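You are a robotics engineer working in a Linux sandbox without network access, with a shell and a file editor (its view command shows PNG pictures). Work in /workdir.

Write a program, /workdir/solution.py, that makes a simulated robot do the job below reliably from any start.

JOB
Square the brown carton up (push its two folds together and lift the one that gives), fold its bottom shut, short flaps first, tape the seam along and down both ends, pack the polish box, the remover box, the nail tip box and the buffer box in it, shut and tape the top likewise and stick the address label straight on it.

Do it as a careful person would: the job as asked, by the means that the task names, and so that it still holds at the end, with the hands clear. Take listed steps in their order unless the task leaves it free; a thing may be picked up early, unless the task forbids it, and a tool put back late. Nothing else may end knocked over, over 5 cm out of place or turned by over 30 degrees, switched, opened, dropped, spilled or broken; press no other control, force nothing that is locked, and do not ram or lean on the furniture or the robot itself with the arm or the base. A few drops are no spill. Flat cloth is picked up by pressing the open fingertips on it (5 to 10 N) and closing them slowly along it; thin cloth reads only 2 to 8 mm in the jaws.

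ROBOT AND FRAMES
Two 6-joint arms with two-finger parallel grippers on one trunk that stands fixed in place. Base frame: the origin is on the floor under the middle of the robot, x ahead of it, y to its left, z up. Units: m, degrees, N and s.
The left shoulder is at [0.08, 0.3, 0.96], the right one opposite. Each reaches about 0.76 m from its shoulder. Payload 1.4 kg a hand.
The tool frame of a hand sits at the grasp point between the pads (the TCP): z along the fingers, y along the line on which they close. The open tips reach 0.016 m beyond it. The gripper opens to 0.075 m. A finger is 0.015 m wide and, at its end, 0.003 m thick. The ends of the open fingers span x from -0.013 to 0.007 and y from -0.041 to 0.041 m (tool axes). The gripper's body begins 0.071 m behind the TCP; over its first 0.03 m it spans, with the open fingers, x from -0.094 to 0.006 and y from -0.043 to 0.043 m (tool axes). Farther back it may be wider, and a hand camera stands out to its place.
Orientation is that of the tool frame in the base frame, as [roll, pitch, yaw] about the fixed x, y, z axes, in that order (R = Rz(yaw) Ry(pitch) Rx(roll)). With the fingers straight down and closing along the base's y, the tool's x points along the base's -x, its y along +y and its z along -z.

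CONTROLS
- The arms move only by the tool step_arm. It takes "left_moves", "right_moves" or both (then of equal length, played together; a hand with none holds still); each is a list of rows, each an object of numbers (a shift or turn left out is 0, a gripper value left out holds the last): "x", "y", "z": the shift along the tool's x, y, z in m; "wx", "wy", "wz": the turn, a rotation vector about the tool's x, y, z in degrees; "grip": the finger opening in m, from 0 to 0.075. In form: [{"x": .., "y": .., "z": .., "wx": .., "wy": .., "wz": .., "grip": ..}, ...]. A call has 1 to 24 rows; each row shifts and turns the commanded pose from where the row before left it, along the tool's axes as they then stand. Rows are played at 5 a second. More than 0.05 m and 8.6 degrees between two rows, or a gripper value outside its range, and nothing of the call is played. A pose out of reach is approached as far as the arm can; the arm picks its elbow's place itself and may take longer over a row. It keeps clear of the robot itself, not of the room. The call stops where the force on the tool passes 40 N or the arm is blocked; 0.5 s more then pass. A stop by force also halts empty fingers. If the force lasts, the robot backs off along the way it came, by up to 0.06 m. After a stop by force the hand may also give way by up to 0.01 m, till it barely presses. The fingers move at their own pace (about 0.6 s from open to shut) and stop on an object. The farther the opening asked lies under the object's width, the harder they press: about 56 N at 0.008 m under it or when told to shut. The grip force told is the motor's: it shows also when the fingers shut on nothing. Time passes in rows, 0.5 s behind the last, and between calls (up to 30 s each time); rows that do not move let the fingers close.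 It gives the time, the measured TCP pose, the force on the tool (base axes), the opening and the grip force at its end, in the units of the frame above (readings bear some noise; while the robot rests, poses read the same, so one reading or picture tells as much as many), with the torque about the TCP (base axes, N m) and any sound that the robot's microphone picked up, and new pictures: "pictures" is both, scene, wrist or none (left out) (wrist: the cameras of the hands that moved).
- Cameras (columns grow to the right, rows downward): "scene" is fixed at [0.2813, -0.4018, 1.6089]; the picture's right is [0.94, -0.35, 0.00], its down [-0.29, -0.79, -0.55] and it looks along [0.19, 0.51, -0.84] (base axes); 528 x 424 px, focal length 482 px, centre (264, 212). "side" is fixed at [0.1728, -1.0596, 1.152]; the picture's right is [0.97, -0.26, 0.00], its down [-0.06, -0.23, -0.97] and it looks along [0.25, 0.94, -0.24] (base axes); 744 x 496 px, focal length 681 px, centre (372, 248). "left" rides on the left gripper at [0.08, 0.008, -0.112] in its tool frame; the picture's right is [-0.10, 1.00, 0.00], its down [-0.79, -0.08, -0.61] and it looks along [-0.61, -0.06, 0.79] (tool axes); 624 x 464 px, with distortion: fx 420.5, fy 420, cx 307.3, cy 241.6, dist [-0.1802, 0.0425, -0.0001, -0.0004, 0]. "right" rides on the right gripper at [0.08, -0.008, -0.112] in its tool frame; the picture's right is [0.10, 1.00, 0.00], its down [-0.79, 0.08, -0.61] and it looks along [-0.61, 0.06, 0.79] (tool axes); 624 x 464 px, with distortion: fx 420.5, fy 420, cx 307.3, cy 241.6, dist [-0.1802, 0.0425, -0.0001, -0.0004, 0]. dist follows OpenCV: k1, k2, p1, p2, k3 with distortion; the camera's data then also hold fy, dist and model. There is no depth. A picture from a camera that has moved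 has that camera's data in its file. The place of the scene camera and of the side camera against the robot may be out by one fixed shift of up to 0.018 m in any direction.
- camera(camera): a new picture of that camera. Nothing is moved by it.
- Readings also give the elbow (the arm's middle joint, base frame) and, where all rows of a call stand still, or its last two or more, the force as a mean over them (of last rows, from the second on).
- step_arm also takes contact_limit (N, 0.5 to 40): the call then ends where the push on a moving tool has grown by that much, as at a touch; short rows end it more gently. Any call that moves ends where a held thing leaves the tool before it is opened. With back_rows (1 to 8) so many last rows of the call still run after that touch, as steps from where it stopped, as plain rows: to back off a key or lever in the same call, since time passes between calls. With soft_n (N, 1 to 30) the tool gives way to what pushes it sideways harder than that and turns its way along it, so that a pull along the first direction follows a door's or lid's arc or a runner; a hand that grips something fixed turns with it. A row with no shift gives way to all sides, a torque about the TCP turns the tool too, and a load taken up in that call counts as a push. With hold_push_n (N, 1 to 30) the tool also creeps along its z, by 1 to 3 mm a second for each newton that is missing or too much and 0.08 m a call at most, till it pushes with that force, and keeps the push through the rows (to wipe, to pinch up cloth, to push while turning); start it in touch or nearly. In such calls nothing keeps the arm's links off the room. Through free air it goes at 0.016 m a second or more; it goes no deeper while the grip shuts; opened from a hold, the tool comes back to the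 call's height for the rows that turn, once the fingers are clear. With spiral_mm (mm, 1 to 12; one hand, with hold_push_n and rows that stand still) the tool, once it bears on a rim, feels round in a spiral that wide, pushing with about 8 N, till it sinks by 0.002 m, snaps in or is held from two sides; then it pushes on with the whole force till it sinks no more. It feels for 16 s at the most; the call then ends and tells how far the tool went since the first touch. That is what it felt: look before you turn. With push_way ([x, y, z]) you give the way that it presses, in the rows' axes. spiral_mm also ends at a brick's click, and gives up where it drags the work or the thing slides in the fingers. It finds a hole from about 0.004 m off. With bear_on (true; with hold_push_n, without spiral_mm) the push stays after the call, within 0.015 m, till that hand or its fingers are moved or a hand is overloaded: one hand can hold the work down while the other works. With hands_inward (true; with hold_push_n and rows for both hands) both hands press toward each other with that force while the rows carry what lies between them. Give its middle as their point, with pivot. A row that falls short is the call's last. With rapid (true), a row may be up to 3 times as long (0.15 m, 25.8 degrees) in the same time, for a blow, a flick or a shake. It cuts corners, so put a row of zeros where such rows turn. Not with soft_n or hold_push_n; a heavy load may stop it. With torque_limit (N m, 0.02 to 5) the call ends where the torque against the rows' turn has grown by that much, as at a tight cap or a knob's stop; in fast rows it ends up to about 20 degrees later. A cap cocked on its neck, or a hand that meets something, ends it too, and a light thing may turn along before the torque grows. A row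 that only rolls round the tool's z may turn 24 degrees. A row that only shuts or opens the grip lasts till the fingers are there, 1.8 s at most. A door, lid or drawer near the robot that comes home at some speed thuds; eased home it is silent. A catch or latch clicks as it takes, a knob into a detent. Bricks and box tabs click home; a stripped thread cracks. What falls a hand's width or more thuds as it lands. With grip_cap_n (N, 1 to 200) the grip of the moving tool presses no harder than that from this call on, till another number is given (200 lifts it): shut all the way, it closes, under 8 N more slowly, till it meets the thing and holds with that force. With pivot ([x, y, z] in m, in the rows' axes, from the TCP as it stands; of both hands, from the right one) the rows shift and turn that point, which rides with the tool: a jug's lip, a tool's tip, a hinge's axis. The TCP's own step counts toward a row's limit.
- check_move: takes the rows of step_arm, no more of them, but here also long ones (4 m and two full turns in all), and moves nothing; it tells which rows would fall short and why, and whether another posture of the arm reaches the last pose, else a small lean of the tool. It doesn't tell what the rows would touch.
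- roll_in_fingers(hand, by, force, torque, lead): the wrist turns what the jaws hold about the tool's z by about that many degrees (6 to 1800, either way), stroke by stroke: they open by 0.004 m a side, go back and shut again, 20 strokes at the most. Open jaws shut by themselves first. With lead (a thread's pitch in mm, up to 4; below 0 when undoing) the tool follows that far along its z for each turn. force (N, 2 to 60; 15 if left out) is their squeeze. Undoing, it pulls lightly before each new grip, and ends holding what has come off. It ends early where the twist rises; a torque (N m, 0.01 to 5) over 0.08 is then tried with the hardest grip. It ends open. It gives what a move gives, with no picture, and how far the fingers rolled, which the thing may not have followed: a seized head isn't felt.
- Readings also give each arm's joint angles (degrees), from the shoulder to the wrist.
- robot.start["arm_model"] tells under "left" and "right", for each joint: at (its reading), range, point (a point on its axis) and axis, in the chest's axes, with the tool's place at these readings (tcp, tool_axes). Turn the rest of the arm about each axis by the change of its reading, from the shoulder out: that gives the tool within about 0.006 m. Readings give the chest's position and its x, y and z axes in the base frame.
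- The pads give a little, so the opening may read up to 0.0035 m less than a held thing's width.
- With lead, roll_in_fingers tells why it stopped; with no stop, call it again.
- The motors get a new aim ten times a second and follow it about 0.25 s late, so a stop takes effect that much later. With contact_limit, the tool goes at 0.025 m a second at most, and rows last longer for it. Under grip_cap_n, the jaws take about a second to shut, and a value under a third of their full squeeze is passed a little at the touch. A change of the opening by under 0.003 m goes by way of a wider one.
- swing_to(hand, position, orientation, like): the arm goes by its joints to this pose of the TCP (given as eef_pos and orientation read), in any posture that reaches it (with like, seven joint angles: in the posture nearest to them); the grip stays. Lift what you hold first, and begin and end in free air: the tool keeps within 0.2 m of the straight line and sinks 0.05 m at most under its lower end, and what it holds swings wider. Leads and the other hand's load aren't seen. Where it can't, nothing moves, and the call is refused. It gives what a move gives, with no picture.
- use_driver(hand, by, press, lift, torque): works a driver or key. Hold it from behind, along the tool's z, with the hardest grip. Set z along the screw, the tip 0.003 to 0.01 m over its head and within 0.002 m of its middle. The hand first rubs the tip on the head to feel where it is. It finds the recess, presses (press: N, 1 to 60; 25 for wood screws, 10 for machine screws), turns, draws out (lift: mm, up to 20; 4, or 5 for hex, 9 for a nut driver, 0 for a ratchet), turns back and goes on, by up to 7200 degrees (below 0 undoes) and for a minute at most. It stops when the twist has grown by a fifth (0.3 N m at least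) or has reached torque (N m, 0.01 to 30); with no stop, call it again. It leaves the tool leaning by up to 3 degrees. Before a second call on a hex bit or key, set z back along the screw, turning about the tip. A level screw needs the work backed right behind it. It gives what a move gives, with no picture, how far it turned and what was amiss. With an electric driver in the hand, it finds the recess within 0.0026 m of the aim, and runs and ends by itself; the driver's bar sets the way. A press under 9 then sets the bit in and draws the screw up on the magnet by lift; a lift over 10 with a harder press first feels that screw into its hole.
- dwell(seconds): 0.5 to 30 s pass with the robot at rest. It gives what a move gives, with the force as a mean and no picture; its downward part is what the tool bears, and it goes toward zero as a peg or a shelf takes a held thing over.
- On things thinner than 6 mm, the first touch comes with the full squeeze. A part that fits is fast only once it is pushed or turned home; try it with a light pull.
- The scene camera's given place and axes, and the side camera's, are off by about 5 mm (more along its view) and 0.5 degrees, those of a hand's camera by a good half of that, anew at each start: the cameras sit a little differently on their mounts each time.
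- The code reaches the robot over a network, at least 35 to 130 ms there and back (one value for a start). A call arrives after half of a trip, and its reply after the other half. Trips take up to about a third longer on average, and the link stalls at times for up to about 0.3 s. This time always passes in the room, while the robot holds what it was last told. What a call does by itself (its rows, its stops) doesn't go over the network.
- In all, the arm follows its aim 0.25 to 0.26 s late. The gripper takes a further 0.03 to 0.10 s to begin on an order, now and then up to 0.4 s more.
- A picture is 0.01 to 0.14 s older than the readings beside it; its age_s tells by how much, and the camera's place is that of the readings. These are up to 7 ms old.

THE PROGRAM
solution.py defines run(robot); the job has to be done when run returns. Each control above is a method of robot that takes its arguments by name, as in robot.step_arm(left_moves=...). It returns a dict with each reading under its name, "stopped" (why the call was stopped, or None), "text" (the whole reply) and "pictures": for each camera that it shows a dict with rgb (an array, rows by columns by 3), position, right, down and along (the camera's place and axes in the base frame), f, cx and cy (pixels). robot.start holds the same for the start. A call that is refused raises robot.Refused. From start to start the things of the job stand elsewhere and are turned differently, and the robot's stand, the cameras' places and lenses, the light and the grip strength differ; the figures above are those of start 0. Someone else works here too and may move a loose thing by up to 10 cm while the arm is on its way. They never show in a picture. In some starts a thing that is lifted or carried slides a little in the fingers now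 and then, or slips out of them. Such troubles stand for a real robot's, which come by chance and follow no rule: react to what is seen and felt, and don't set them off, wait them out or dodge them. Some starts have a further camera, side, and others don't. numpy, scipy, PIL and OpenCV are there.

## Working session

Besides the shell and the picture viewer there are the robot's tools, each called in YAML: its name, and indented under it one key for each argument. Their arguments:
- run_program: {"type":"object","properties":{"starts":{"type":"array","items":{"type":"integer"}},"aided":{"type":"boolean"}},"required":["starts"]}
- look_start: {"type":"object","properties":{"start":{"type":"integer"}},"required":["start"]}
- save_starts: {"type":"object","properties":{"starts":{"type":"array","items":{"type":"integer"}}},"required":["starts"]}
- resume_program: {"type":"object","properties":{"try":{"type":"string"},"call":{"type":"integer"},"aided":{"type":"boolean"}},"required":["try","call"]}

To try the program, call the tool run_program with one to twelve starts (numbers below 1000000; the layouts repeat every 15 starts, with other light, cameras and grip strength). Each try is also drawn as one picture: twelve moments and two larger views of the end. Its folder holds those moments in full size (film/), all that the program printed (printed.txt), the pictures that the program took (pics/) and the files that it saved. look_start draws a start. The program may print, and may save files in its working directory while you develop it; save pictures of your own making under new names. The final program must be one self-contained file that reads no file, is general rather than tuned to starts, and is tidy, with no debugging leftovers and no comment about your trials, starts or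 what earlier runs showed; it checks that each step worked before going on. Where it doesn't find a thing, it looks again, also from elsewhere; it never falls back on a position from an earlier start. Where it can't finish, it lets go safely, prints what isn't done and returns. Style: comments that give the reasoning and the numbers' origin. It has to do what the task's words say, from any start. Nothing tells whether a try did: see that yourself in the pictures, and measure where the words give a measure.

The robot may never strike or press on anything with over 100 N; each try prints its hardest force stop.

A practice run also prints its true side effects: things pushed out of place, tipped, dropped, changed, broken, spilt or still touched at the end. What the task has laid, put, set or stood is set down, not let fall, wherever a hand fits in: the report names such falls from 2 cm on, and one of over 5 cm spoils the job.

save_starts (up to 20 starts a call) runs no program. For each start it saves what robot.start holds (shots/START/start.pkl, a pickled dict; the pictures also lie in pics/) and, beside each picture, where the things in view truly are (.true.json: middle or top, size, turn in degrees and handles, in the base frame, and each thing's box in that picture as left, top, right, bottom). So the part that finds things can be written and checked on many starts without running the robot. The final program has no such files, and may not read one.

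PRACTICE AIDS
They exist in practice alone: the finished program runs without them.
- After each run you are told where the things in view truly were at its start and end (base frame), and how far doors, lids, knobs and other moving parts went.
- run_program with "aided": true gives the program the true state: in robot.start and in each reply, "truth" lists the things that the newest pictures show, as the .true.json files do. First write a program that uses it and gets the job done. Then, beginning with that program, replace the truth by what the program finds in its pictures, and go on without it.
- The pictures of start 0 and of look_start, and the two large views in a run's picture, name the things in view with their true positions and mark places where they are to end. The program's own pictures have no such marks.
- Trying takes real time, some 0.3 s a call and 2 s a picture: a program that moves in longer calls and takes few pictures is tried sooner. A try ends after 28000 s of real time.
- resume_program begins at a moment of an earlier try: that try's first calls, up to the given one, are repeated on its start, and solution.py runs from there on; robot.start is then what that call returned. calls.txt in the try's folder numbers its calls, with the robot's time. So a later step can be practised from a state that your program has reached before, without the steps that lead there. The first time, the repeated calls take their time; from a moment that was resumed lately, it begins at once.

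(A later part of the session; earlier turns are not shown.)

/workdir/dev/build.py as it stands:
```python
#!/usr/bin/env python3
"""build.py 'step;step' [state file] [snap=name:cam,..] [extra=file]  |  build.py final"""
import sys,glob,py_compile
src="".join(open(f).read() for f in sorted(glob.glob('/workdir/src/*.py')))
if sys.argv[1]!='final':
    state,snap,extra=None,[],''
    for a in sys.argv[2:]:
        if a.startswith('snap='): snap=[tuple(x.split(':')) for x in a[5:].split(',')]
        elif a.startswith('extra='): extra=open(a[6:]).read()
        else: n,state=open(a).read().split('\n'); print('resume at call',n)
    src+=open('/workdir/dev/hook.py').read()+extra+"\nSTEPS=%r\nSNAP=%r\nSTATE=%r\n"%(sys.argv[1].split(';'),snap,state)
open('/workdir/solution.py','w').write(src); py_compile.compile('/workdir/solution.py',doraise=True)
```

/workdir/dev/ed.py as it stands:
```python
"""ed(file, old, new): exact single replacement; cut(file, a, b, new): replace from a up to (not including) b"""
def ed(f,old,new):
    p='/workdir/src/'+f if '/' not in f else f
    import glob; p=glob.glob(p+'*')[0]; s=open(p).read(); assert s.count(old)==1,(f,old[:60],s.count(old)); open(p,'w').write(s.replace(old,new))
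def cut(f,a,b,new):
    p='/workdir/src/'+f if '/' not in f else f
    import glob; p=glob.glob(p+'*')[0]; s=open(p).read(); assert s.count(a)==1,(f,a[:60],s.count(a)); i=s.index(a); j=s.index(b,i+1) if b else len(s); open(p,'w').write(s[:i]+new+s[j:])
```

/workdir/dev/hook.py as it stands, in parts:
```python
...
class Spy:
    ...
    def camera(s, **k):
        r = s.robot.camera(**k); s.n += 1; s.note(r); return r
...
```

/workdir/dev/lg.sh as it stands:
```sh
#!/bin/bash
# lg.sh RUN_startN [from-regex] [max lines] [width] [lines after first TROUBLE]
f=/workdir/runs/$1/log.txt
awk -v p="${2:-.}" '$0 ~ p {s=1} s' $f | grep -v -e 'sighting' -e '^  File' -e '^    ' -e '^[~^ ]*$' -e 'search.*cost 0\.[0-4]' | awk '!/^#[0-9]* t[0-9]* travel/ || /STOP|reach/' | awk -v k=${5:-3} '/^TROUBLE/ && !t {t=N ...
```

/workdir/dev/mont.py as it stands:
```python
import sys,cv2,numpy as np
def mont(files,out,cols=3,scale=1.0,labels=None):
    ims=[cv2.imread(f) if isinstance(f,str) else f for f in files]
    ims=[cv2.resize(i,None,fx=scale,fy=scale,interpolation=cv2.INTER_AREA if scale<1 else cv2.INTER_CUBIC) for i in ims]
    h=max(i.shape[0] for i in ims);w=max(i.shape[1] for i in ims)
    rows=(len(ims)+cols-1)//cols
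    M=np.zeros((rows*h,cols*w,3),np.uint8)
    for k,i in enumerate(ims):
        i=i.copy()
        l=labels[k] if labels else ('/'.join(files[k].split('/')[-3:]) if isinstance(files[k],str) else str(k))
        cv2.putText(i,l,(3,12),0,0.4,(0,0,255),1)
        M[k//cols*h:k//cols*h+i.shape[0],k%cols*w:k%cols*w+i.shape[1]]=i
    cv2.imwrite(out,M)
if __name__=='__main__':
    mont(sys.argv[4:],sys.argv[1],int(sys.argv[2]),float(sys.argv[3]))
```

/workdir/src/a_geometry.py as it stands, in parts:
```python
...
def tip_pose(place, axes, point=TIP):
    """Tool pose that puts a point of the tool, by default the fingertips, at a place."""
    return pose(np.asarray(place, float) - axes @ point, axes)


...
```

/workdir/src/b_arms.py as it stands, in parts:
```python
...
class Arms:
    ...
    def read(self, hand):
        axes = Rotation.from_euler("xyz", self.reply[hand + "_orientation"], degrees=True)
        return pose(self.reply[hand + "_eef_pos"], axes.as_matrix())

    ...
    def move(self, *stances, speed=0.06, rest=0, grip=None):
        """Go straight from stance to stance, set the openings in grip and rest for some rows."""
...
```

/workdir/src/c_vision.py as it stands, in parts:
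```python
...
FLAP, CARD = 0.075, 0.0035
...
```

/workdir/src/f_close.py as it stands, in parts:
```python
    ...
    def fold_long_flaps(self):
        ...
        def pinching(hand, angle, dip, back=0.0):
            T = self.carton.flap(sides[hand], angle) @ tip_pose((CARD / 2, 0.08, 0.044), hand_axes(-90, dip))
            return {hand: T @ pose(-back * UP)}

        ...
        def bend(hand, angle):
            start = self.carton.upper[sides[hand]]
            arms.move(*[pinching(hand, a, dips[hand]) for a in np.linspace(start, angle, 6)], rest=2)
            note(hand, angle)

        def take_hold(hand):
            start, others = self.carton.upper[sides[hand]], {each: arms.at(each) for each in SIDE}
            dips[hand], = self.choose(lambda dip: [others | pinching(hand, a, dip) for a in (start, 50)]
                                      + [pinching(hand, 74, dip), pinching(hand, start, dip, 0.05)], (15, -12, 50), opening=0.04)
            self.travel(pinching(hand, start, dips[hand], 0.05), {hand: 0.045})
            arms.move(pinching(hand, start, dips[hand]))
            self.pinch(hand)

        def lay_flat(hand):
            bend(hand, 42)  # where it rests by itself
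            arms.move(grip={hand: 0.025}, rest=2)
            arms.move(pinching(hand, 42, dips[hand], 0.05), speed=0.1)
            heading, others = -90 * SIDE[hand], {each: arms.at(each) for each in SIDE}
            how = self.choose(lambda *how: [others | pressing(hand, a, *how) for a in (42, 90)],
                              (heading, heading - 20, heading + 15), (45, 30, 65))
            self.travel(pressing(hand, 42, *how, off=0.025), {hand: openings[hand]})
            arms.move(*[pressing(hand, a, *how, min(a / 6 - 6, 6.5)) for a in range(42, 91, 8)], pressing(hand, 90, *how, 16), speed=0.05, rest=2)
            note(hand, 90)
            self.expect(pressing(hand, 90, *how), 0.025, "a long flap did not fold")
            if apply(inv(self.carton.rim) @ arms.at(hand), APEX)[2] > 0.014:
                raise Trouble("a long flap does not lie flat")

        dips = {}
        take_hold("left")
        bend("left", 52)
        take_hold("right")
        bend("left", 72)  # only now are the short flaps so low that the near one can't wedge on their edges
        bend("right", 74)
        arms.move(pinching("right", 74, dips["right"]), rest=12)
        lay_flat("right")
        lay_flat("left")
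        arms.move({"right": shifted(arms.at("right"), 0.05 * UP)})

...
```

resume_program:
  try: "054_start0"
  call: 100
  aided: true

```text
start 0: the program ran to its end; ended at 245 s after 17 calls; force stops 0; side effects: order back bottom is still touched; order front bottom is still touched; picture: runs/056_start0/film.png
truly, at the start (base frame, m): brown carton middle [0.474, 0.01, 0.742], turned -90.0 degrees; polish box middle [0.404, 0.431, 0.763], turned -95.0 degrees; brown carton inside top [0.432, 0.01, 0.818], turned -90.0 degrees; remover box middle [0.486, 0.424, 0.765], turned -95.0 degrees; nail tip box middle [0.394, 0.309, 0.757], turned -95.0 degrees; buffer box middle [0.476, 0.302, 0.759], turned -95.0 degrees; address label middle [0.59, 0.341, 0.821], turned -95.0 degrees; brown carton front bottom flap middle [0.388, 0.01, 0.742], turned to 0.0 degrees (shut 90.0, open 0.0); brown carton left bottom flap middle [0.392, 0.04, 0.748], turned to 0.0 degrees (shut 90.0, open 0.0); brown carton back bottom flap middle [0.388, -0.14, 0.751], turned to 0.0 degrees (shut 90.0, open 0.0); brown carton right bottom flap middle [0.392, -0.17, 0.744], turned to -0.0 degrees (shut 90.0, open 0.0); brown carton left wall middle [0.474, 0.04, 0.748], turned to 2.0 degrees (shut 90.0, open 0.0); brown carton back wall middle [0.475, -0.14, 0.751], turned to 178.0 degrees (shut 90.0, open 0.0); brown carton right wall middle [0.475, -0.17, 0.744], turned to 2.0 degrees (shut 90.0, open 0.0); green work board middle [0.524, 0.366, 0.743], turned -95.0 degrees; brown carton left top flap middle [0.557, 0.04, 0.748], turned to 0.0 degrees (shut 90.0, open 0.0)
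truly, at the end (base frame, m): brown carton middle [0.358, 0.005, 0.864], turned -88.0 degrees; polish box middle [0.404, 0.431, 0.763], turned -95.0 degrees; brown carton inside top [0.435, 0.007, 0.906], turned -88.0 degrees; remover box middle [0.486, 0.424, 0.765], turned -95.0 degrees; nail tip box middle [0.394, 0.309, 0.757], turned -95.0 degrees; address label middle [0.59, 0.341, 0.821], turned -95.0 degrees; brown carton left bottom flap middle [0.432, 0.075, 0.909], turned to 88.6 degrees (shut 90.0, open 0.0); brown carton front bottom flap middle [0.394, 0.006, 0.927], turned to 67.6 degrees (shut 90.0, open 0.0); brown carton right bottom flap middle [0.438, -0.062, 0.909], turned to 88.8 degrees (shut 90.0, open 0.0); brown carton left wall middle [0.431, 0.113, 0.864], turned to 89.0 degrees (shut 90.0, open 0.0); brown carton back bottom flap middle [0.476, 0.007, 0.925], turned to 70.9 degrees (shut 90.0, open 0.0); brown carton right wall middle [0.439, -0.1, 0.864], turned to 89.0 degrees (shut 90.0, open 0.0); brown carton back wall middle [0.512, 0.008, 0.864], turned to 91.0 degrees (shut 90.0, open 0.0); brown carton left top flap middle [0.431, 0.113, 0.781], turned to -0.0 degrees (shut 90.0, open 0.0); brown carton front top flap middle [0.356, 0.005, 0.778], turned to -3.2 degrees (shut 90.0, open 0.0); brown carton right top flap middle [0.439, -0.1, 0.781], turned to -0.0 degrees (shut 90.0, open 0.0)
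truly, parts that move: brown carton front bottom flap turns from 90 (shut) to 0 (open) degrees: 0 at the start, -0.9 to 69.4 on the way, 67.6 at the end; brown carton left bottom flap turns from 90 (shut) to 0 (open) degrees: 0 at the start, 0 to 95.2 on the way, 88.6 at the end; brown carton back bottom flap turns from 90 (shut) to 0 (open) degrees: 0 at the start, -1.2 to 72.8 on the way, 70.9 at the end; brown carton right bottom flap turns from 90 (shut) to 0 (open) degrees: -0 at the start, -0 to 94.5 on the way, 88.8 at the end; brown carton left wall turns from 90 (shut) to 0 (open) degrees: 2 at the start, 2 to 89 on the way, 89 at the end; brown carton back wall turns from 90 (shut) to 0 (open) degrees: 178 at the start, 91 to 178 on the way, 91 at the end; brown carton right wall turns from 90 (shut) to 0 (open) degrees: 2 at the start, 2 to 89 on the way, 89 at the end; brown carton left top flap turns from 90 (shut) to 0 (open) degrees: 0 at the start, 0 to 0 on the way, -0 at the end
FAILED fold_long_flaps Trouble('a long flap did not fold')
C[0.435 0.006 0.864] y2 p90 r0 w89 bB71 fB68 lB89 rB89 bT4 fT-3 lT-0 rT-0
```

```bash
cd /workdir && grep -n "^#11[5-7]" runs/056_start0/log.txt; cat > solution.py <<'E'
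def run(robot):
    for c in ("left","right","side","scene"): robot.camera(camera=c)
E
```

```text
18:#115 t237 lay_flat:1362<fold_long_flaps:1380 R[.416 -.129 .932] e[0 1 1] F[2 -1 -1] w25 | C[.432 .005 .864] y1 p90 r-0 w89 bB71 fB38 lB88 rB89 bT2 fT0 lT-0 rT-0 
20:#116 t241 travel:763<lay_flat:1366 R[.376 -.05 .981] e[0 0 3] F[1 0 0] w0 | C[.431 .005 .864] y1 p90 r-0 w89 bB71 fB38 lB88 rB89 bT2 fT0 lT-0 rT-0 
21:#117 t245 lay_flat:1367<fold_long_flaps:1380 R[.383 -.044 .924] e[-19 25 26] F[-6 0 21] w0 | C[.435 .006 .864] y2 p90 r0 w89 bB71 fB68 lB89 rB89 bT4 fT-3 lT-0 rT-0 
```

resume_program:
  try: "056_start0"
  call: 117

```text
start 0: the program ran to its end; ended at 245 s after 4 calls; force stops 0; side effects: order back bottom is still touched; order front bottom is still touched; picture: runs/057_start0/film.png
truly, at the start (base frame, m): brown carton middle [0.474, 0.01, 0.742], turned -90.0 degrees; polish box middle [0.404, 0.431, 0.763], turned -95.0 degrees; brown carton inside top [0.432, 0.01, 0.818], turned -90.0 degrees; remover box middle [0.486, 0.424, 0.765], turned -95.0 degrees; nail tip box middle [0.394, 0.309, 0.757], turned -95.0 degrees; buffer box middle [0.476, 0.302, 0.759], turned -95.0 degrees; address label middle [0.59, 0.341, 0.821], turned -95.0 degrees; brown carton front bottom flap middle [0.388, 0.01, 0.742], turned to 0.0 degrees (shut 90.0, open 0.0); brown carton left bottom flap middle [0.392, 0.04, 0.748], turned to 0.0 degrees (shut 90.0, open 0.0); brown carton back bottom flap middle [0.388, -0.14, 0.751], turned to 0.0 degrees (shut 90.0, open 0.0); brown carton right bottom flap middle [0.392, -0.17, 0.744], turned to -0.0 degrees (shut 90.0, open 0.0); brown carton left wall middle [0.474, 0.04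, 0.748], turned to 2.0 degrees (shut 90.0, open 0.0); brown carton back wall middle [0.475, -0.14, 0.751], turned to 178.0 degrees (shut 90.0, open 0.0); brown carton right wall middle [0.475, -0.17, 0.744], turned to 2.0 degrees (shut 90.0, open 0.0); green work board middle [0.524, 0.366, 0.743], turned -95.0 degrees; brown carton left top flap middle [0.557, 0.04, 0.748], turned to 0.0 degrees (shut 90.0, open 0.0)
truly, at the end (base frame, m): brown carton middle [0.358, 0.005, 0.864], turned -88.0 degrees; polish box middle [0.404, 0.431, 0.763], turned -95.0 degrees; brown carton inside top [0.435, 0.008, 0.906], turned -88.0 degrees; remover box middle [0.486, 0.424, 0.765], turned -95.0 degrees; nail tip box middle [0.394, 0.309, 0.757], turned -95.0 degrees; address label middle [0.59, 0.341, 0.821], turned -95.0 degrees; brown carton left bottom flap middle [0.432, 0.075, 0.909], turned to 88.6 degrees (shut 90.0, open 0.0); brown carton front bottom flap middle [0.394, 0.006, 0.927], turned to 67.6 degrees (shut 90.0, open 0.0); brown carton right bottom flap middle [0.438, -0.062, 0.909], turned to 88.8 degrees (shut 90.0, open 0.0); brown carton left wall middle [0.431, 0.113, 0.864], turned to 89.0 degrees (shut 90.0, open 0.0); brown carton back bottom flap middle [0.476, 0.007, 0.925], turned to 70.9 degrees (shut 90.0, open 0.0); brown carton right wall middle [0.439, -0.1, 0.864], turned to 89.0 degrees (shut 90.0, open 0.0); brown carton back wall middle [0.512, 0.008, 0.864], turned to 91.0 degrees (shut 90.0, open 0.0); brown carton left top flap middle [0.431, 0.113, 0.781], turned to -0.0 degrees (shut 90.0, open 0.0); brown carton front top flap middle [0.356, 0.005, 0.778], turned to -3.2 degrees (shut 90.0, open 0.0); brown carton right top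 flap middle [0.439, -0.1, 0.781], turned to -0.0 degrees (shut 90.0, open 0.0)
truly, parts that move: brown carton front bottom flap turns from 90 (shut) to 0 (open) degrees: 0 at the start, -0.9 to 69.4 on the way, 67.6 at the end; brown carton left bottom flap turns from 90 (shut) to 0 (open) degrees: 0 at the start, 0 to 95.2 on the way, 88.6 at the end; brown carton back bottom flap turns from 90 (shut) to 0 (open) degrees: 0 at the start, -1.2 to 72.8 on the way, 70.9 at the end; brown carton right bottom flap turns from 90 (shut) to 0 (open) degrees: -0 at the start, -0 to 94.5 on the way, 88.8 at the end; brown carton left wall turns from 90 (shut) to 0 (open) degrees: 2 at the start, 2 to 89 on the way, 89 at the end; brown carton back wall turns from 90 (shut) to 0 (open) degrees: 178 at the start, 91 to 178 on the way, 91 at the end; brown carton right wall turns from 90 (shut) to 0 (open) degrees: 2 at the start, 2 to 89 on the way, 89 at the end; brown carton left top flap turns from 90 (shut) to 0 (open) degrees: 0 at the start, 0 to 0 on the way, -0 at the end
```

```bash
cd /workdir && ls runs/057_start0/pics | head; python3 dev/mont.py v/a.png 2 1.0 runs/057_start0/pics/*left.png runs/057_start0/pics/*side.png
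```

```text
149_left.json
149_left.png
150_right.json
150_right.png
151_side.json
151_side.png
152_scene.json
152_scene.png
```

View /workdir/v/a.png

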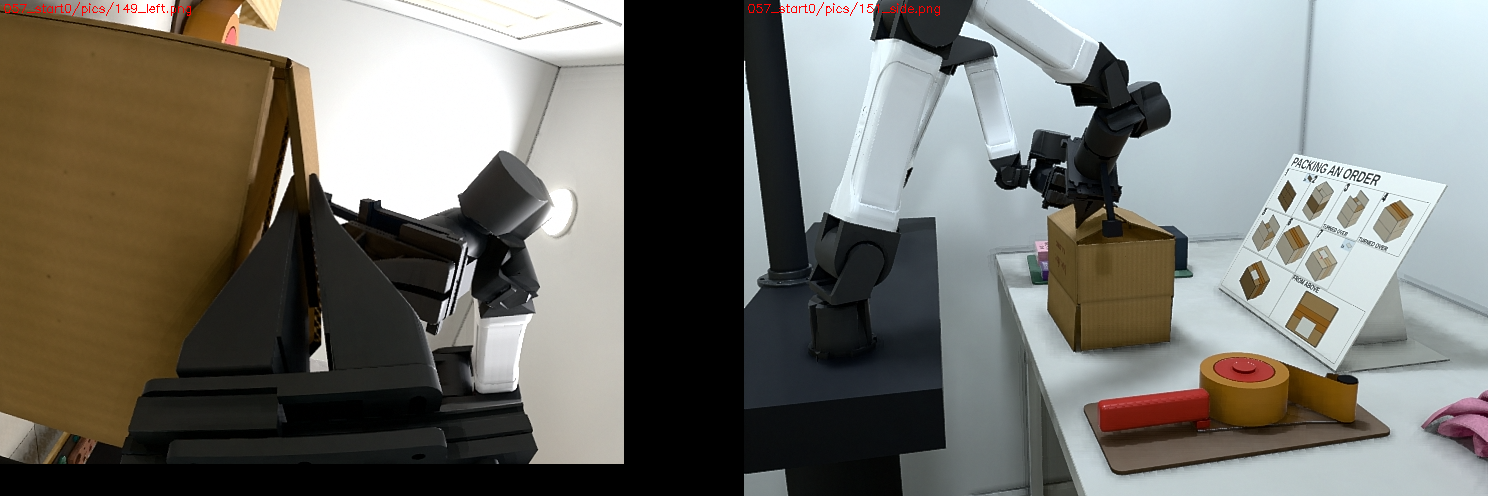

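```bash
cd /workdir && python3 - <<'E'
exec(open('dev/ed.py').read())
ed('f_','tip_pose((CARD / 2, 0.08, 0.044)','tip_pose((CARD / 2, 0.081, 0.039)')
ed('f_','(15, -12, 50), opening=0.04)','(10, -12, 30), opening=0.04)')
ed('f_','''            bend(hand, 42)  # where it rests by itself
''','''            bend(hand, 74)
            arms.move(pinching(hand, 74, dips[hand]), rest=12)  # the crease takes a few seconds to set
            bend(hand, 42)  # where it then rests by itself
''')
ed('f_','''        bend("right", 74)
        arms.move(pinching("right", 74, dips["right"]), rest=12)
''','''        bend("right", 52)
        bend("left", 54)  # these fingers reach beyond their flap, into the near one's way
''')
E
dev/build.py 'fold_long_flaps;tape_seam;stand_upright;pack;shut_flaps' runs/054_start0/state_fold_short_flaps.txt
```

```text
resume at call 100
```

resume_program:
  try: "054_start0"
  call: 100
  aided: true

```text
start 0: the program ran to its end; ended at 413 s after 103 calls; force stops 0; side effects: order gun is still touched; picture: runs/058_start0/film.png
truly, at the start (base frame, m): brown carton middle [0.474, 0.01, 0.742], turned -90.0 degrees; polish box middle [0.404, 0.431, 0.763], turned -95.0 degrees; brown carton inside top [0.432, 0.01, 0.818], turned -90.0 degrees; remover box middle [0.486, 0.424, 0.765], turned -95.0 degrees; nail tip box middle [0.394, 0.309, 0.757], turned -95.0 degrees; buffer box middle [0.476, 0.302, 0.759], turned -95.0 degrees; address label middle [0.59, 0.341, 0.821], turned -95.0 degrees; brown carton front bottom flap middle [0.388, 0.01, 0.742], turned to 0.0 degrees (shut 90.0, open 0.0); brown carton left bottom flap middle [0.392, 0.04, 0.748], turned to 0.0 degrees (shut 90.0, open 0.0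); brown carton back bottom flap middle [0.388, -0.14, 0.751], turned to 0.0 degrees (shut 90.0, open 0.0); brown carton right bottom flap middle [0.392, -0.17, 0.744], turned to -0.0 degrees (shut 90.0, open 0.0); brown carton left wall middle [0.474, 0.04, 0.748], turned to 2.0 degrees (shut 90.0, open 0.0); brown carton back wall middle [0.475, -0.14, 0.751], turned to 178.0 degrees (shut 90.0, open 0.0); brown carton right wall middle [0.475, -0.17, 0.744], turned to 2.0 degrees (shut 90.0, open 0.0); green work board middle [0.524, 0.366, 0.743], turned -95.0 degrees; brown carton left top flap middle [0.557, 0.04, 0.748], turned to 0.0 degrees (shut 90.0, open 0.0)
truly, at the end (base frame, m): brown carton middle [0.35, -0.015, 0.864], turned -91.0 degrees; polish box middle [0.404, 0.431, 0.763], turned -95.0 degrees; brown carton inside top [0.427, -0.016, 0.906], turned -91.0 degrees; remover box middle [0.486, 0.424, 0.765], turned -95.0 degrees; nail tip box middle [0.394, 0.309, 0.757], turned -95.0 degrees; buffer box middle [0.476, 0.302, 0.759], turned -95.0 degrees; address label middle [0.59, 0.341, 0.821], turned -95.0 degrees; brown carton front bottom flap middle [0.388, -0.016, 0.912], turned to 90.0 degrees (shut 90.0, open 0.0); brown carton left bottom flap middle [0.427, 0.053, 0.908], turned to 89.7 degrees (shut 90.0, open 0.0); brown carton back bottom flap middle [0.465, -0.017, 0.912], turned to 89.9 degrees (shut 90.0, open 0.0); red tape gun middle [0.596, -0.358, 1.076], turned 4.0 degrees; brown carton right bottom flap middle [0.426, -0.085, 0.908], turned to 89.7 degrees (shut 90.0, open 0.0); brown carton back wall middle [0.503, -0.017, 0.864], turned to 90.1 degrees (shut 90.0, open 0.0); brown carton front top flap middle [0.351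, -0.015, 0.778], turned to 1.5 degrees (shut 90.0, open 0.0); brown carton right wall middle [0.425, -0.123, 0.864], turned to 89.9 degrees (shut 90.0, open 0.0); brown carton right top flap middle [0.425, -0.123, 0.782], turned to -0.0 degrees (shut 90.0, open 0.0)
truly, parts that move: brown carton front bottom flap turns from 90 (shut) to 0 (open) degrees: 0 at the start, -1.2 to 90.3 on the way, 90 at the end; brown carton left bottom flap turns from 90 (shut) to 0 (open) degrees: 0 at the start, 0 to 95.2 on the way, 89.7 at the end; brown carton back bottom flap turns from 90 (shut) to 0 (open) degrees: 0 at the start, -1.4 to 90.3 on the way, 89.9 at the end; brown carton right bottom flap turns from 90 (shut) to 0 (open) degrees: -0 at the start, -0 to 94.5 on the way, 89.7 at the end; brown carton left wall turns from 90 (shut) to 0 (open) degrees: 2 at the start, 2 to 90 on the way, 89.9 at the end; brown carton back wall turns from 90 (shut) to 0 (open) degrees: 178 at the start, 90 to 178 on the way, 90.1 at the end; brown carton right wall turns from 90 (shut) to 0 (open) degrees: 2 at the start, 2 to 90 on the way, 89.9 at the end; brown carton left top flap turns from 90 (shut) to 0 (open) degrees: 0 at the start, 0 to 0 on the way, -0 at the end
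FAILED tape_seam Trouble('stopped in row 13 (right hand): the arm was blocked; the commanded pose is now the measured
C[ 0.427 -0.016  0.864] y-1 p90 r-0 w90 bB90 fB90 lB90 rB90 fT2 rT-0
```

```bash
cd /workdir && dev/lg.sh 058_start0 '#116' 120 190 3
```

```text
#116 lay_flat:1363 R[.386 -.081 .944] w24 | C[.43 .003 .864] y1 p90 w88 bB53 fB39 lB88 rB89 
#117 lay_flat:1364 R[.413 -.132 .93 ] w24 | C[.432 . .864] y1 p90 w90 bB53 fB39 lB87 rB87 
#119 lay_flat:1369 R[.412 -.052 .918] e[8 18 19] F[0 1 15] | C[.432 . .864] y1 p90 w90 bB53 fB90 lB90 rB90 
#120 bend:1348 L[.476 .081 .924] w2 | C[.431 .001 .864] y1 p90 w90 bB72 fB90 lB90 rB90 
#121 lay_flat:1361 L[.476 .081 .924] w2 
#122 bend:1348 L[.487 .081 .941] w2 | C[.431 . .864] y1 p90 w90 bB41 fB90 lB90 rB90 
#123 lay_flat:1363 L[.487 .081 .942] w25 | C[.431 .001 .864] y1 p90 w90 bB41 fB90 lB90 rB90 
#124 lay_flat:1364 L[.477 .129 .953] w25 
#126 lay_flat:1369 L[.431 .052 .915] e[15 -18 16] F[1 0 13] w52 | C[.431 .001 .864] y1 p90 w90 B90 
#127 fold_long_flaps:1384 R[.412 -.051 .968] | C[.43 .001 .864] y1 p90 w90 B90 
== tape_seam (call 127)
 fit1 fit_carton:821 card m0.99 .435 -.002 .5 1.5 .8 true C[.43 .001 .864] y1 p90 w90 B90
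 fit2 seek:944 red m0.97 .383 -.377 -.4 true ([.39, -.372, .775], .0)
 fit3 seek:944 red m1.00 .400 -.376 179.9 true ([.39, -.372, .775], .0)
#133 take_gun:1442 R[.387 -.376 .76 ] w70 | C[.429 . .864] y1 p90 w90 B90 
#134 take_gun:1443 R[.386 -.376 .759] w22 
#135 take_gun:1448 R[.52 -.376 .96 ] e[-7 2 -9] w22 
#136 take_gun:1448 R[.589 -.378 .982] e[-7 1 -16] w22 | C[.429 .001 .864] y1 p90 w90 B90 
#137 take_gun:1449 R[.589 -.378 .982] e[-6 1 -16] F[-2 0 -4] w22 | C[.429 . .864] y1 p90 w90 B90 
#138 take_gun:1453 R[.589 -.377 1.022] e[-9 2 -25] F[0 0 -5] w22 
 fit4 measure_hold:1521 tape m0.47 .002 12.8 true (None, None)
 fit5 measure_hold:1521 tape m0.84 -.019 -2.2 true (None, None)
#145 roll:1542 R[.446 -.168 1.136] e[-3 -5 -13] F[1 0 -4] w22 
 roller off [1 1 4] true [ 3 -7 5] 
#146 roll:1542 R[.446 -.171 1.118] w22 heard: rip
 roller off [ 0 -5 -4] true [ 0 -12 0] 
#147 roll:1542 R[.445 -.169 1.118] e[4 5 13] F[0 -1 4] w22 
 roller off [ 0 -6 -6] true [ 2 -11 0] 
#148 roll:1542 R[.444 -.185 1.116] e[2 5 11] w22 heard: rip
 roller off [-2 0 -6] true [-2 -4 -1] 
#149 roll:1542 R[.445 -.202 1.116] e[0 7 9] F[1 1 5] w22 
 roller off [-3 1 -7] true [-4 0 0] 
#150 roll:1542 R[.448 -.223 1.116] e[0 6 8] w22 heard: rip
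 roller off [-1 0 -6] true [-1 -2 0] 
#151 roll:1542 R[.449 -.242 1.116] e[-1 7 7] w22 heard: rip
 roller off [ 1 0 -6] true [ 1 -1 0] 
#152 roll:1548 R[.445 -.245 1.141] e[-2 -4 -10] F[0 1 -5] w22 
#153 lay_tape:1583 R[.446 -.319 1.103] e[3 -6 -9] F[-1 1 -5] w22 
#154 roll:1542 R[.446 -.32 1.061] e[2 -5 -10] w22 
 roller off [0 0 1] true [ 1 -6 2] 
#155 roll:1542 R[.442 -.303 1.062] e[5 -8 -11] w22 heard: rip
 roller off [-8 10 7] true [-6 1 8] 
#156 roll:1542 R[.447 -.302 1.058] e[10 -14 -14] F[-1 -2 -6] w22 
 roller off [-6 12 4] true [-2 1 4] 
#157 roll:1542 R[.451 -.302 1.04 ] e[10 -14 -11] F[0 -4 -3] w22 
 roller off [-2 12 4] true [3 0 3] 
#158 roll:1542 R[.45 -.302 1.021] e[9 -14 -13] w22 
 roller off [-2 12 2] true [2 1 1] 
#159 roll:1548 R[.446 -.328 1.026] e[2 -7 -11] F[1 1 -4] w22 
#160 roll:1542 R[.454 -.321 1.065] e[2 -6 -9] F[0 0 -5] w22 
 roller off [0 0 2] true [ 2 -9 2] 
#161 roll:1542 R[.451 -.304 1.064] e[5 -9 -11] w22 
 roller off [-10 11 8] true [-6 1 8] 
#162 roll:1542 R[.455 -.302 1.06 ] e[9 -14 -12] F[-1 -5 -4] w22 | C[.429 . .864] y1 p90 w90 B90 
 roller off [-6 13 4] true [-1 1 3] 
#163 roll:1542 R[.459 -.302 1.042] e[10 -14 -12] w22 
 roller off [-1 13 3] true [1 2 2] 
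#164 roll:1542 R[.458 -.303 1.025] e[10 -15 -11] F[1 -3 -4] w22 | C[.429 .001 .864] y1 p90 w90 B90 heard: rip
 roller off [-1 12 4] true [3 1 4] 
#165 roll:1548 R[.445 -.327 1.027] e[1 -6 -10] F[0 0 -5] w22 | C[.43 . .864] y1 p90 w90 B90 
#166 lay_tape:1586 R[.448 -.33 1.113] e[4 -6 -9] F[-1 1 -6] w22 
 search lay_tape:1594 -.0602 .0111 -10.1 21.3 cost 2.54 !!
 search lay_tape:1594 .0651 .00469 -105 27.4 cost 2.67 !!
#167 lay_tape:1596 L[.431 .053 .946] w52 | C[.427 .004 .864] y2 p90 w90 B90 
 fit6 fit_carton:821 card m0.88 .431 .004 2.0 1.6 2.5 true C[.427 .004 .864] y2 p90 w90 B90
#171 lay_tape:1599 L[.373 .014 .918] e[20 -16 33] F[-1 0 12] 
#172 lay_tape:1601 R[.418 .088 1.144] e[-6 -6 -10] w22 heard: snap, rip, snap
#173 lay_tape:1601 R[.423 .096 1.132] e[-6 -8 -12] w22 
#174 roll:1542 R[.429 .109 1.105] e[-5 -7 -14] w22 
 roller off [0 1 0] true [-2 -1 -1] 
#175 roll:1542 R[.431 .101 1.113] e[-4 14 -5] F[1 4 -4] w22 
 roller off [2 1 2] true [-2 3 1] 
#176 roll:1542 R[.431 .098 1.11 ] e[-1 32 2] F[1 6 -3] w22 heard: rip
 roller off [ 0 -5 0] true [-4 3 0] 
#177 roll:1542 R[.429 .083 1.124] e[-1 24 0] F[1 6 -4] w22 | C[.426 -.016 .864] y-1 p90 w90 B90 heard: rip
 roller off [ 0 -18 -1] true [-4 7 -2] 
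#178 roll:1542 R[.427 .077 1.138] e[-2 25 0] F[1 4 -5] w22 
 roller off [ 1 -16 -1] true [-3 10 -3] 
#179 roll:1548 R[.422 .095 1.135] e[-7 -8 -13] F[0 0 -4] w22 
#180 lay_tape:1604 R[.414 .078 1.155] e[-6 -5 -14] w22 
#181 roll:1542 R[.448 -.004 1.182] w22 
 roller off [-19 -11 12] true [-14 7 15] 
#182 roll:1542 R[.448 -.004 1.182] e[1 3 32] F[1 1 -4] w22 
 roller off [-19 -11 24] true [-14 7 28] 
#183 roll:1548 R[.448 -.004 1.182] e[2 1 -7] F[1 2 -4] w22 
#184 roll:1542 R[.448 -.004 1.182] e[-6 -3 -1] w22 
 roller off [-27 -14 12] true [-22 4 16] 
#185 roll:1548 R[.448 -.004 1.182] e[2 1 -7] w22 
#186 roll:1542 R[.446 -.009 1.189] e[8 -1 6] w22 
 roller off [-10 -10 20] true [-10 9 23] 
#187 roll:1542 R[.446 -.009 1.189] e[9 3 40] F[1 0 -4] w22 
 roller off [-10 -9 33] true [-9 9 36] 
#188 roll:1548 R[.446 -.009 1.19 ] e[0 -4 1] w22 
#189 roll:1542 R[.447 -.003 1.186] e[0 -4 3] w22 
 roller off [-19 -14 16] true [-13 3 20] 
#190 roll:1548 R[.447 -.003 1.186] w22 
#191 roll:1542 R[.447 -.003 1.186] e[0 8 3] w22 
 roller off [-19 -2 16] true [-13 15 20] 
#192 roll:1542 R[.447 -.003 1.186] e[-2 16 36] F[0 0 -4] w22 
 roller off [-19 -2 28] true [-16 15 33] 
#193 roll:1548 R[.447 -.003 1.186] w22 
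#194 roll:1542 R[.464 -.008 1.18 ] e[0 -4 -3] w22 
 roller off [-18 -12 11] true [-17 7 15] 
#195 roll:1542 R[.464 -.008 1.18 ] e[-1 -2 31] w22 
 roller off [-18 -12 24] true [-17 7 27] 
#196 roll:1548 R[.464 -.008 1.181] e[17 -3 -8] w22 
#197 roll:1542 R[.464 -.008 1.181] e[34 -3 -2] w22 
 roller off [ 16 -12 12] true [19 6 15] 
#198 roll:1542 R[.464 -.008 1.181] e[51 0 31] w22 
 roller off [ 16 -12 24] true [19 6 27] 
#199 roll:1548 R[.464 -.008 1.181] e[17 -3 -8] w22 
#200 lay_tape:1607 R[.52 -.223 1.203] e[73 2 31] F[14 -5 15] w22 heard: snap
#201 lay_tape:1608 L[.373 .013 .951] | C[.427 -.016 .864] y-1 p90 w90 B90 
#203 travel:765 R[.592 -.38 1.174] e[-6 -1 102] F[6 -3 4] w22 STOP stopped in row 13 (right hand): the arm was blocked; the commanded pose is now the measure 
TROUBLE travel:765 stopped in row 13 (right hand): the arm was blocked; the commanded pose is now the measured one
<run_path>.Trouble: stopped in row 13 (right hand): the arm was blocked; the commanded pose is now the measured one
```

```bash
cd /workdir && sed -n '181,182p' runs/058_start0/calls.txt | cut -c1-400; cat > solution.py <<'E'
def run(robot):
    print(robot.start["text"][:600])
    for c in ("side","scene"): robot.camera(camera=c)
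    print(robot.check_move(right_moves=[{"z":0.01}])["text"][:500])
E
```

```text
181 371.7 s step_arm
182 373.5 s step_arm
```

resume_program:
  try: "058_start0"
  call: 182

```text
start 0: the program ran to its end; ended at 374 s after 3 calls; force stops 0; side effects: order gun is still touched; order front bottom is still touched; picture: runs/059_start0/film.png
truly, at the start (base frame, m): brown carton middle [0.474, 0.01, 0.742], turned -90.0 degrees; polish box middle [0.404, 0.431, 0.763], turned -95.0 degrees; brown carton inside top [0.432, 0.01, 0.818], turned -90.0 degrees; remover box middle [0.486, 0.424, 0.765], turned -95.0 degrees; nail tip box middle [0.394, 0.309, 0.757], turned -95.0 degrees; buffer box middle [0.476, 0.302, 0.759], turned -95.0 degrees; address label middle [0.59, 0.341, 0.821], turned -95.0 degrees; brown carton front bottom flap middle [0.388, 0.01, 0.742], turned to 0.0 degrees (shut 90.0, open 0.0); brown carton left bottom flap middle [0.392, 0.04, 0.748], turned to 0.0 degrees (shut 90.0, open 0.0); brown carton back bottom flap middle [0.388, -0.14, 0.751], turned to 0.0 degrees (shut 90.0, open 0.0); brown carton right bottom flap middle [0.392, -0.17, 0.744], turned to -0.0 degrees (shut 90.0, open 0.0); brown carton left wall middle [0.474, 0.04, 0.748], turned to 2.0 degrees (shut 90.0, open 0.0); brown carton back wall middle [0.475, -0.14, 0.751], turned to 178.0 degrees (shut 90.0, open 0.0); brown carton right wall middle [0.475, -0.17, 0.744], turned to 2.0 degrees (shut 90.0, open 0.0); green work board middle [0.524, 0.366, 0.743], turned -95.0 degrees; brown carton left top flap middle [0.557, 0.04, 0.748], turned to 0.0 degrees (shut 90.0, open 0.0)
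truly, at the end (base frame, m): brown carton middle [0.35, -0.015, 0.864], turned -91.0 degrees; polish box middle [0.404, 0.431, 0.763], turned -95.0 degrees; brown carton inside top [0.426, -0.016, 0.906], turned -91.0 degrees; nail tip box middle [0.394, 0.309, 0.757], turned -95.0 degrees; address label middle [0.59, 0.341, 0.821], turned -95.0 degrees; brown carton front bottom flap middle [0.388, -0.016, 0.912], turned to 90.1 degrees (shut 90.0, open 0.0); brown carton left bottom flap middle [0.427, 0.053, 0.908], turned to 89.8 degrees (shut 90.0, open 0.0); brown carton back bottom flap middle [0.465, -0.017, 0.912], turned to 90.1 degrees (shut 90.0, open 0.0); brown carton left wall middle [0.428, 0.091, 0.864], turned to 89.9 degrees (shut 90.0, open 0.0); brown carton right bottom flap middle [0.426, -0.085, 0.908], turned to 89.8 degrees (shut 90.0, open 0.0); red tape gun middle [0.43, 0.06, 1.103], turned 108.0 degrees; brown carton front top flap middle [0.351, -0.015, 0.778], turned to 1.6 degrees (shut 90.0, open 0.0); brown carton back wall middle [0.503, -0.017, 0.864], turned to 90.1 degrees (shut 90.0, open 0.0); brown carton right wall middle [0.425, -0.123, 0.864], turned to 89.9 degrees (shut 90.0, open 0.0); brown carton left top flap middle [0.428, 0.091, 0.781], turned to -0.0 degrees (shut 90.0, open 0.0); brown carton back top flap middle [0.504, -0.017, 0.778], turned to -0.5 degrees (shut 90.0, open 0.0)
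truly, parts that move: brown carton front bottom flap turns from 90 (shut) to 0 (open) degrees: 0 at the start, -1.2 to 90.3 on the way, 90.1 at the end; brown carton left bottom flap turns from 90 (shut) to 0 (open) degrees: 0 at the start, 0 to 95.2 on the way, 89.8 at the end; brown carton back bottom flap turns from 90 (shut) to 0 (open) degrees: 0 at the start, -1.4 to 90.3 on the way, 90.1 at the end; brown carton right bottom flap turns from 90 (shut) to 0 (open) degrees: -0 at the start, -0 to 94.5 on the way, 89.8 at the end; brown carton left wall turns from 90 (shut) to 0 (open) degrees: 2 at the start, 2 to 90 on the way, 89.9 at the end; brown carton back wall turns from 90 (shut) to 0 (open) degrees: 178 at the start, 90 to 178 on the way, 90.1 at the end; brown carton right wall turns from 90 (shut) to 0 (open) degrees: 2 at the start, 2 to 90 on the way, 89.9 at the end; brown carton left top flap turns from 90 (shut) to 0 (open) degrees: 0 at the start, 0 to 0 on the way, -0 at the end
time: 373.5
left_eef_pos: [0.3564, 0.0191, 0.9216]
left_orientation: [179.1, 67.9, 172.2]
left_ft_force: [0.5, -0.9, 11.9]
left_wrist_torque: [-0.04, -0.18, -0.02]
left_gripper_width: 0.0003
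left_grasp_force: 43.5
left_joint angles: [58.9, 6.6, 0.0, 135.6, -18.8, 137.0, 25.4]
left_elbow: [0.0849, 0.2569, 1.221]
right_eef_pos: [0.4356, -0.0061, 1.1878]
right_orientation: [145.5, 34.5, 156.6]
right_ft_force: [0.7, 0.9, -2.9]
right_wrist_torque: [-0.3, -0.05, -0.03]
right_gripper_width: 0.022
right_grasp_force: 55.2
right_joint angles: [36.7, 41.8, 0.0, 1.5, 89.8, 97.0, 46.0]
right_elbow: [0.2135
every row is in reach
```

```bash
cd /workdir && python3 dev/mont.py v/a.png 2 0.9 runs/059_start0/pics/*side.png runs/059_start0/pics/*scene.png
```

```text
(no output)
```

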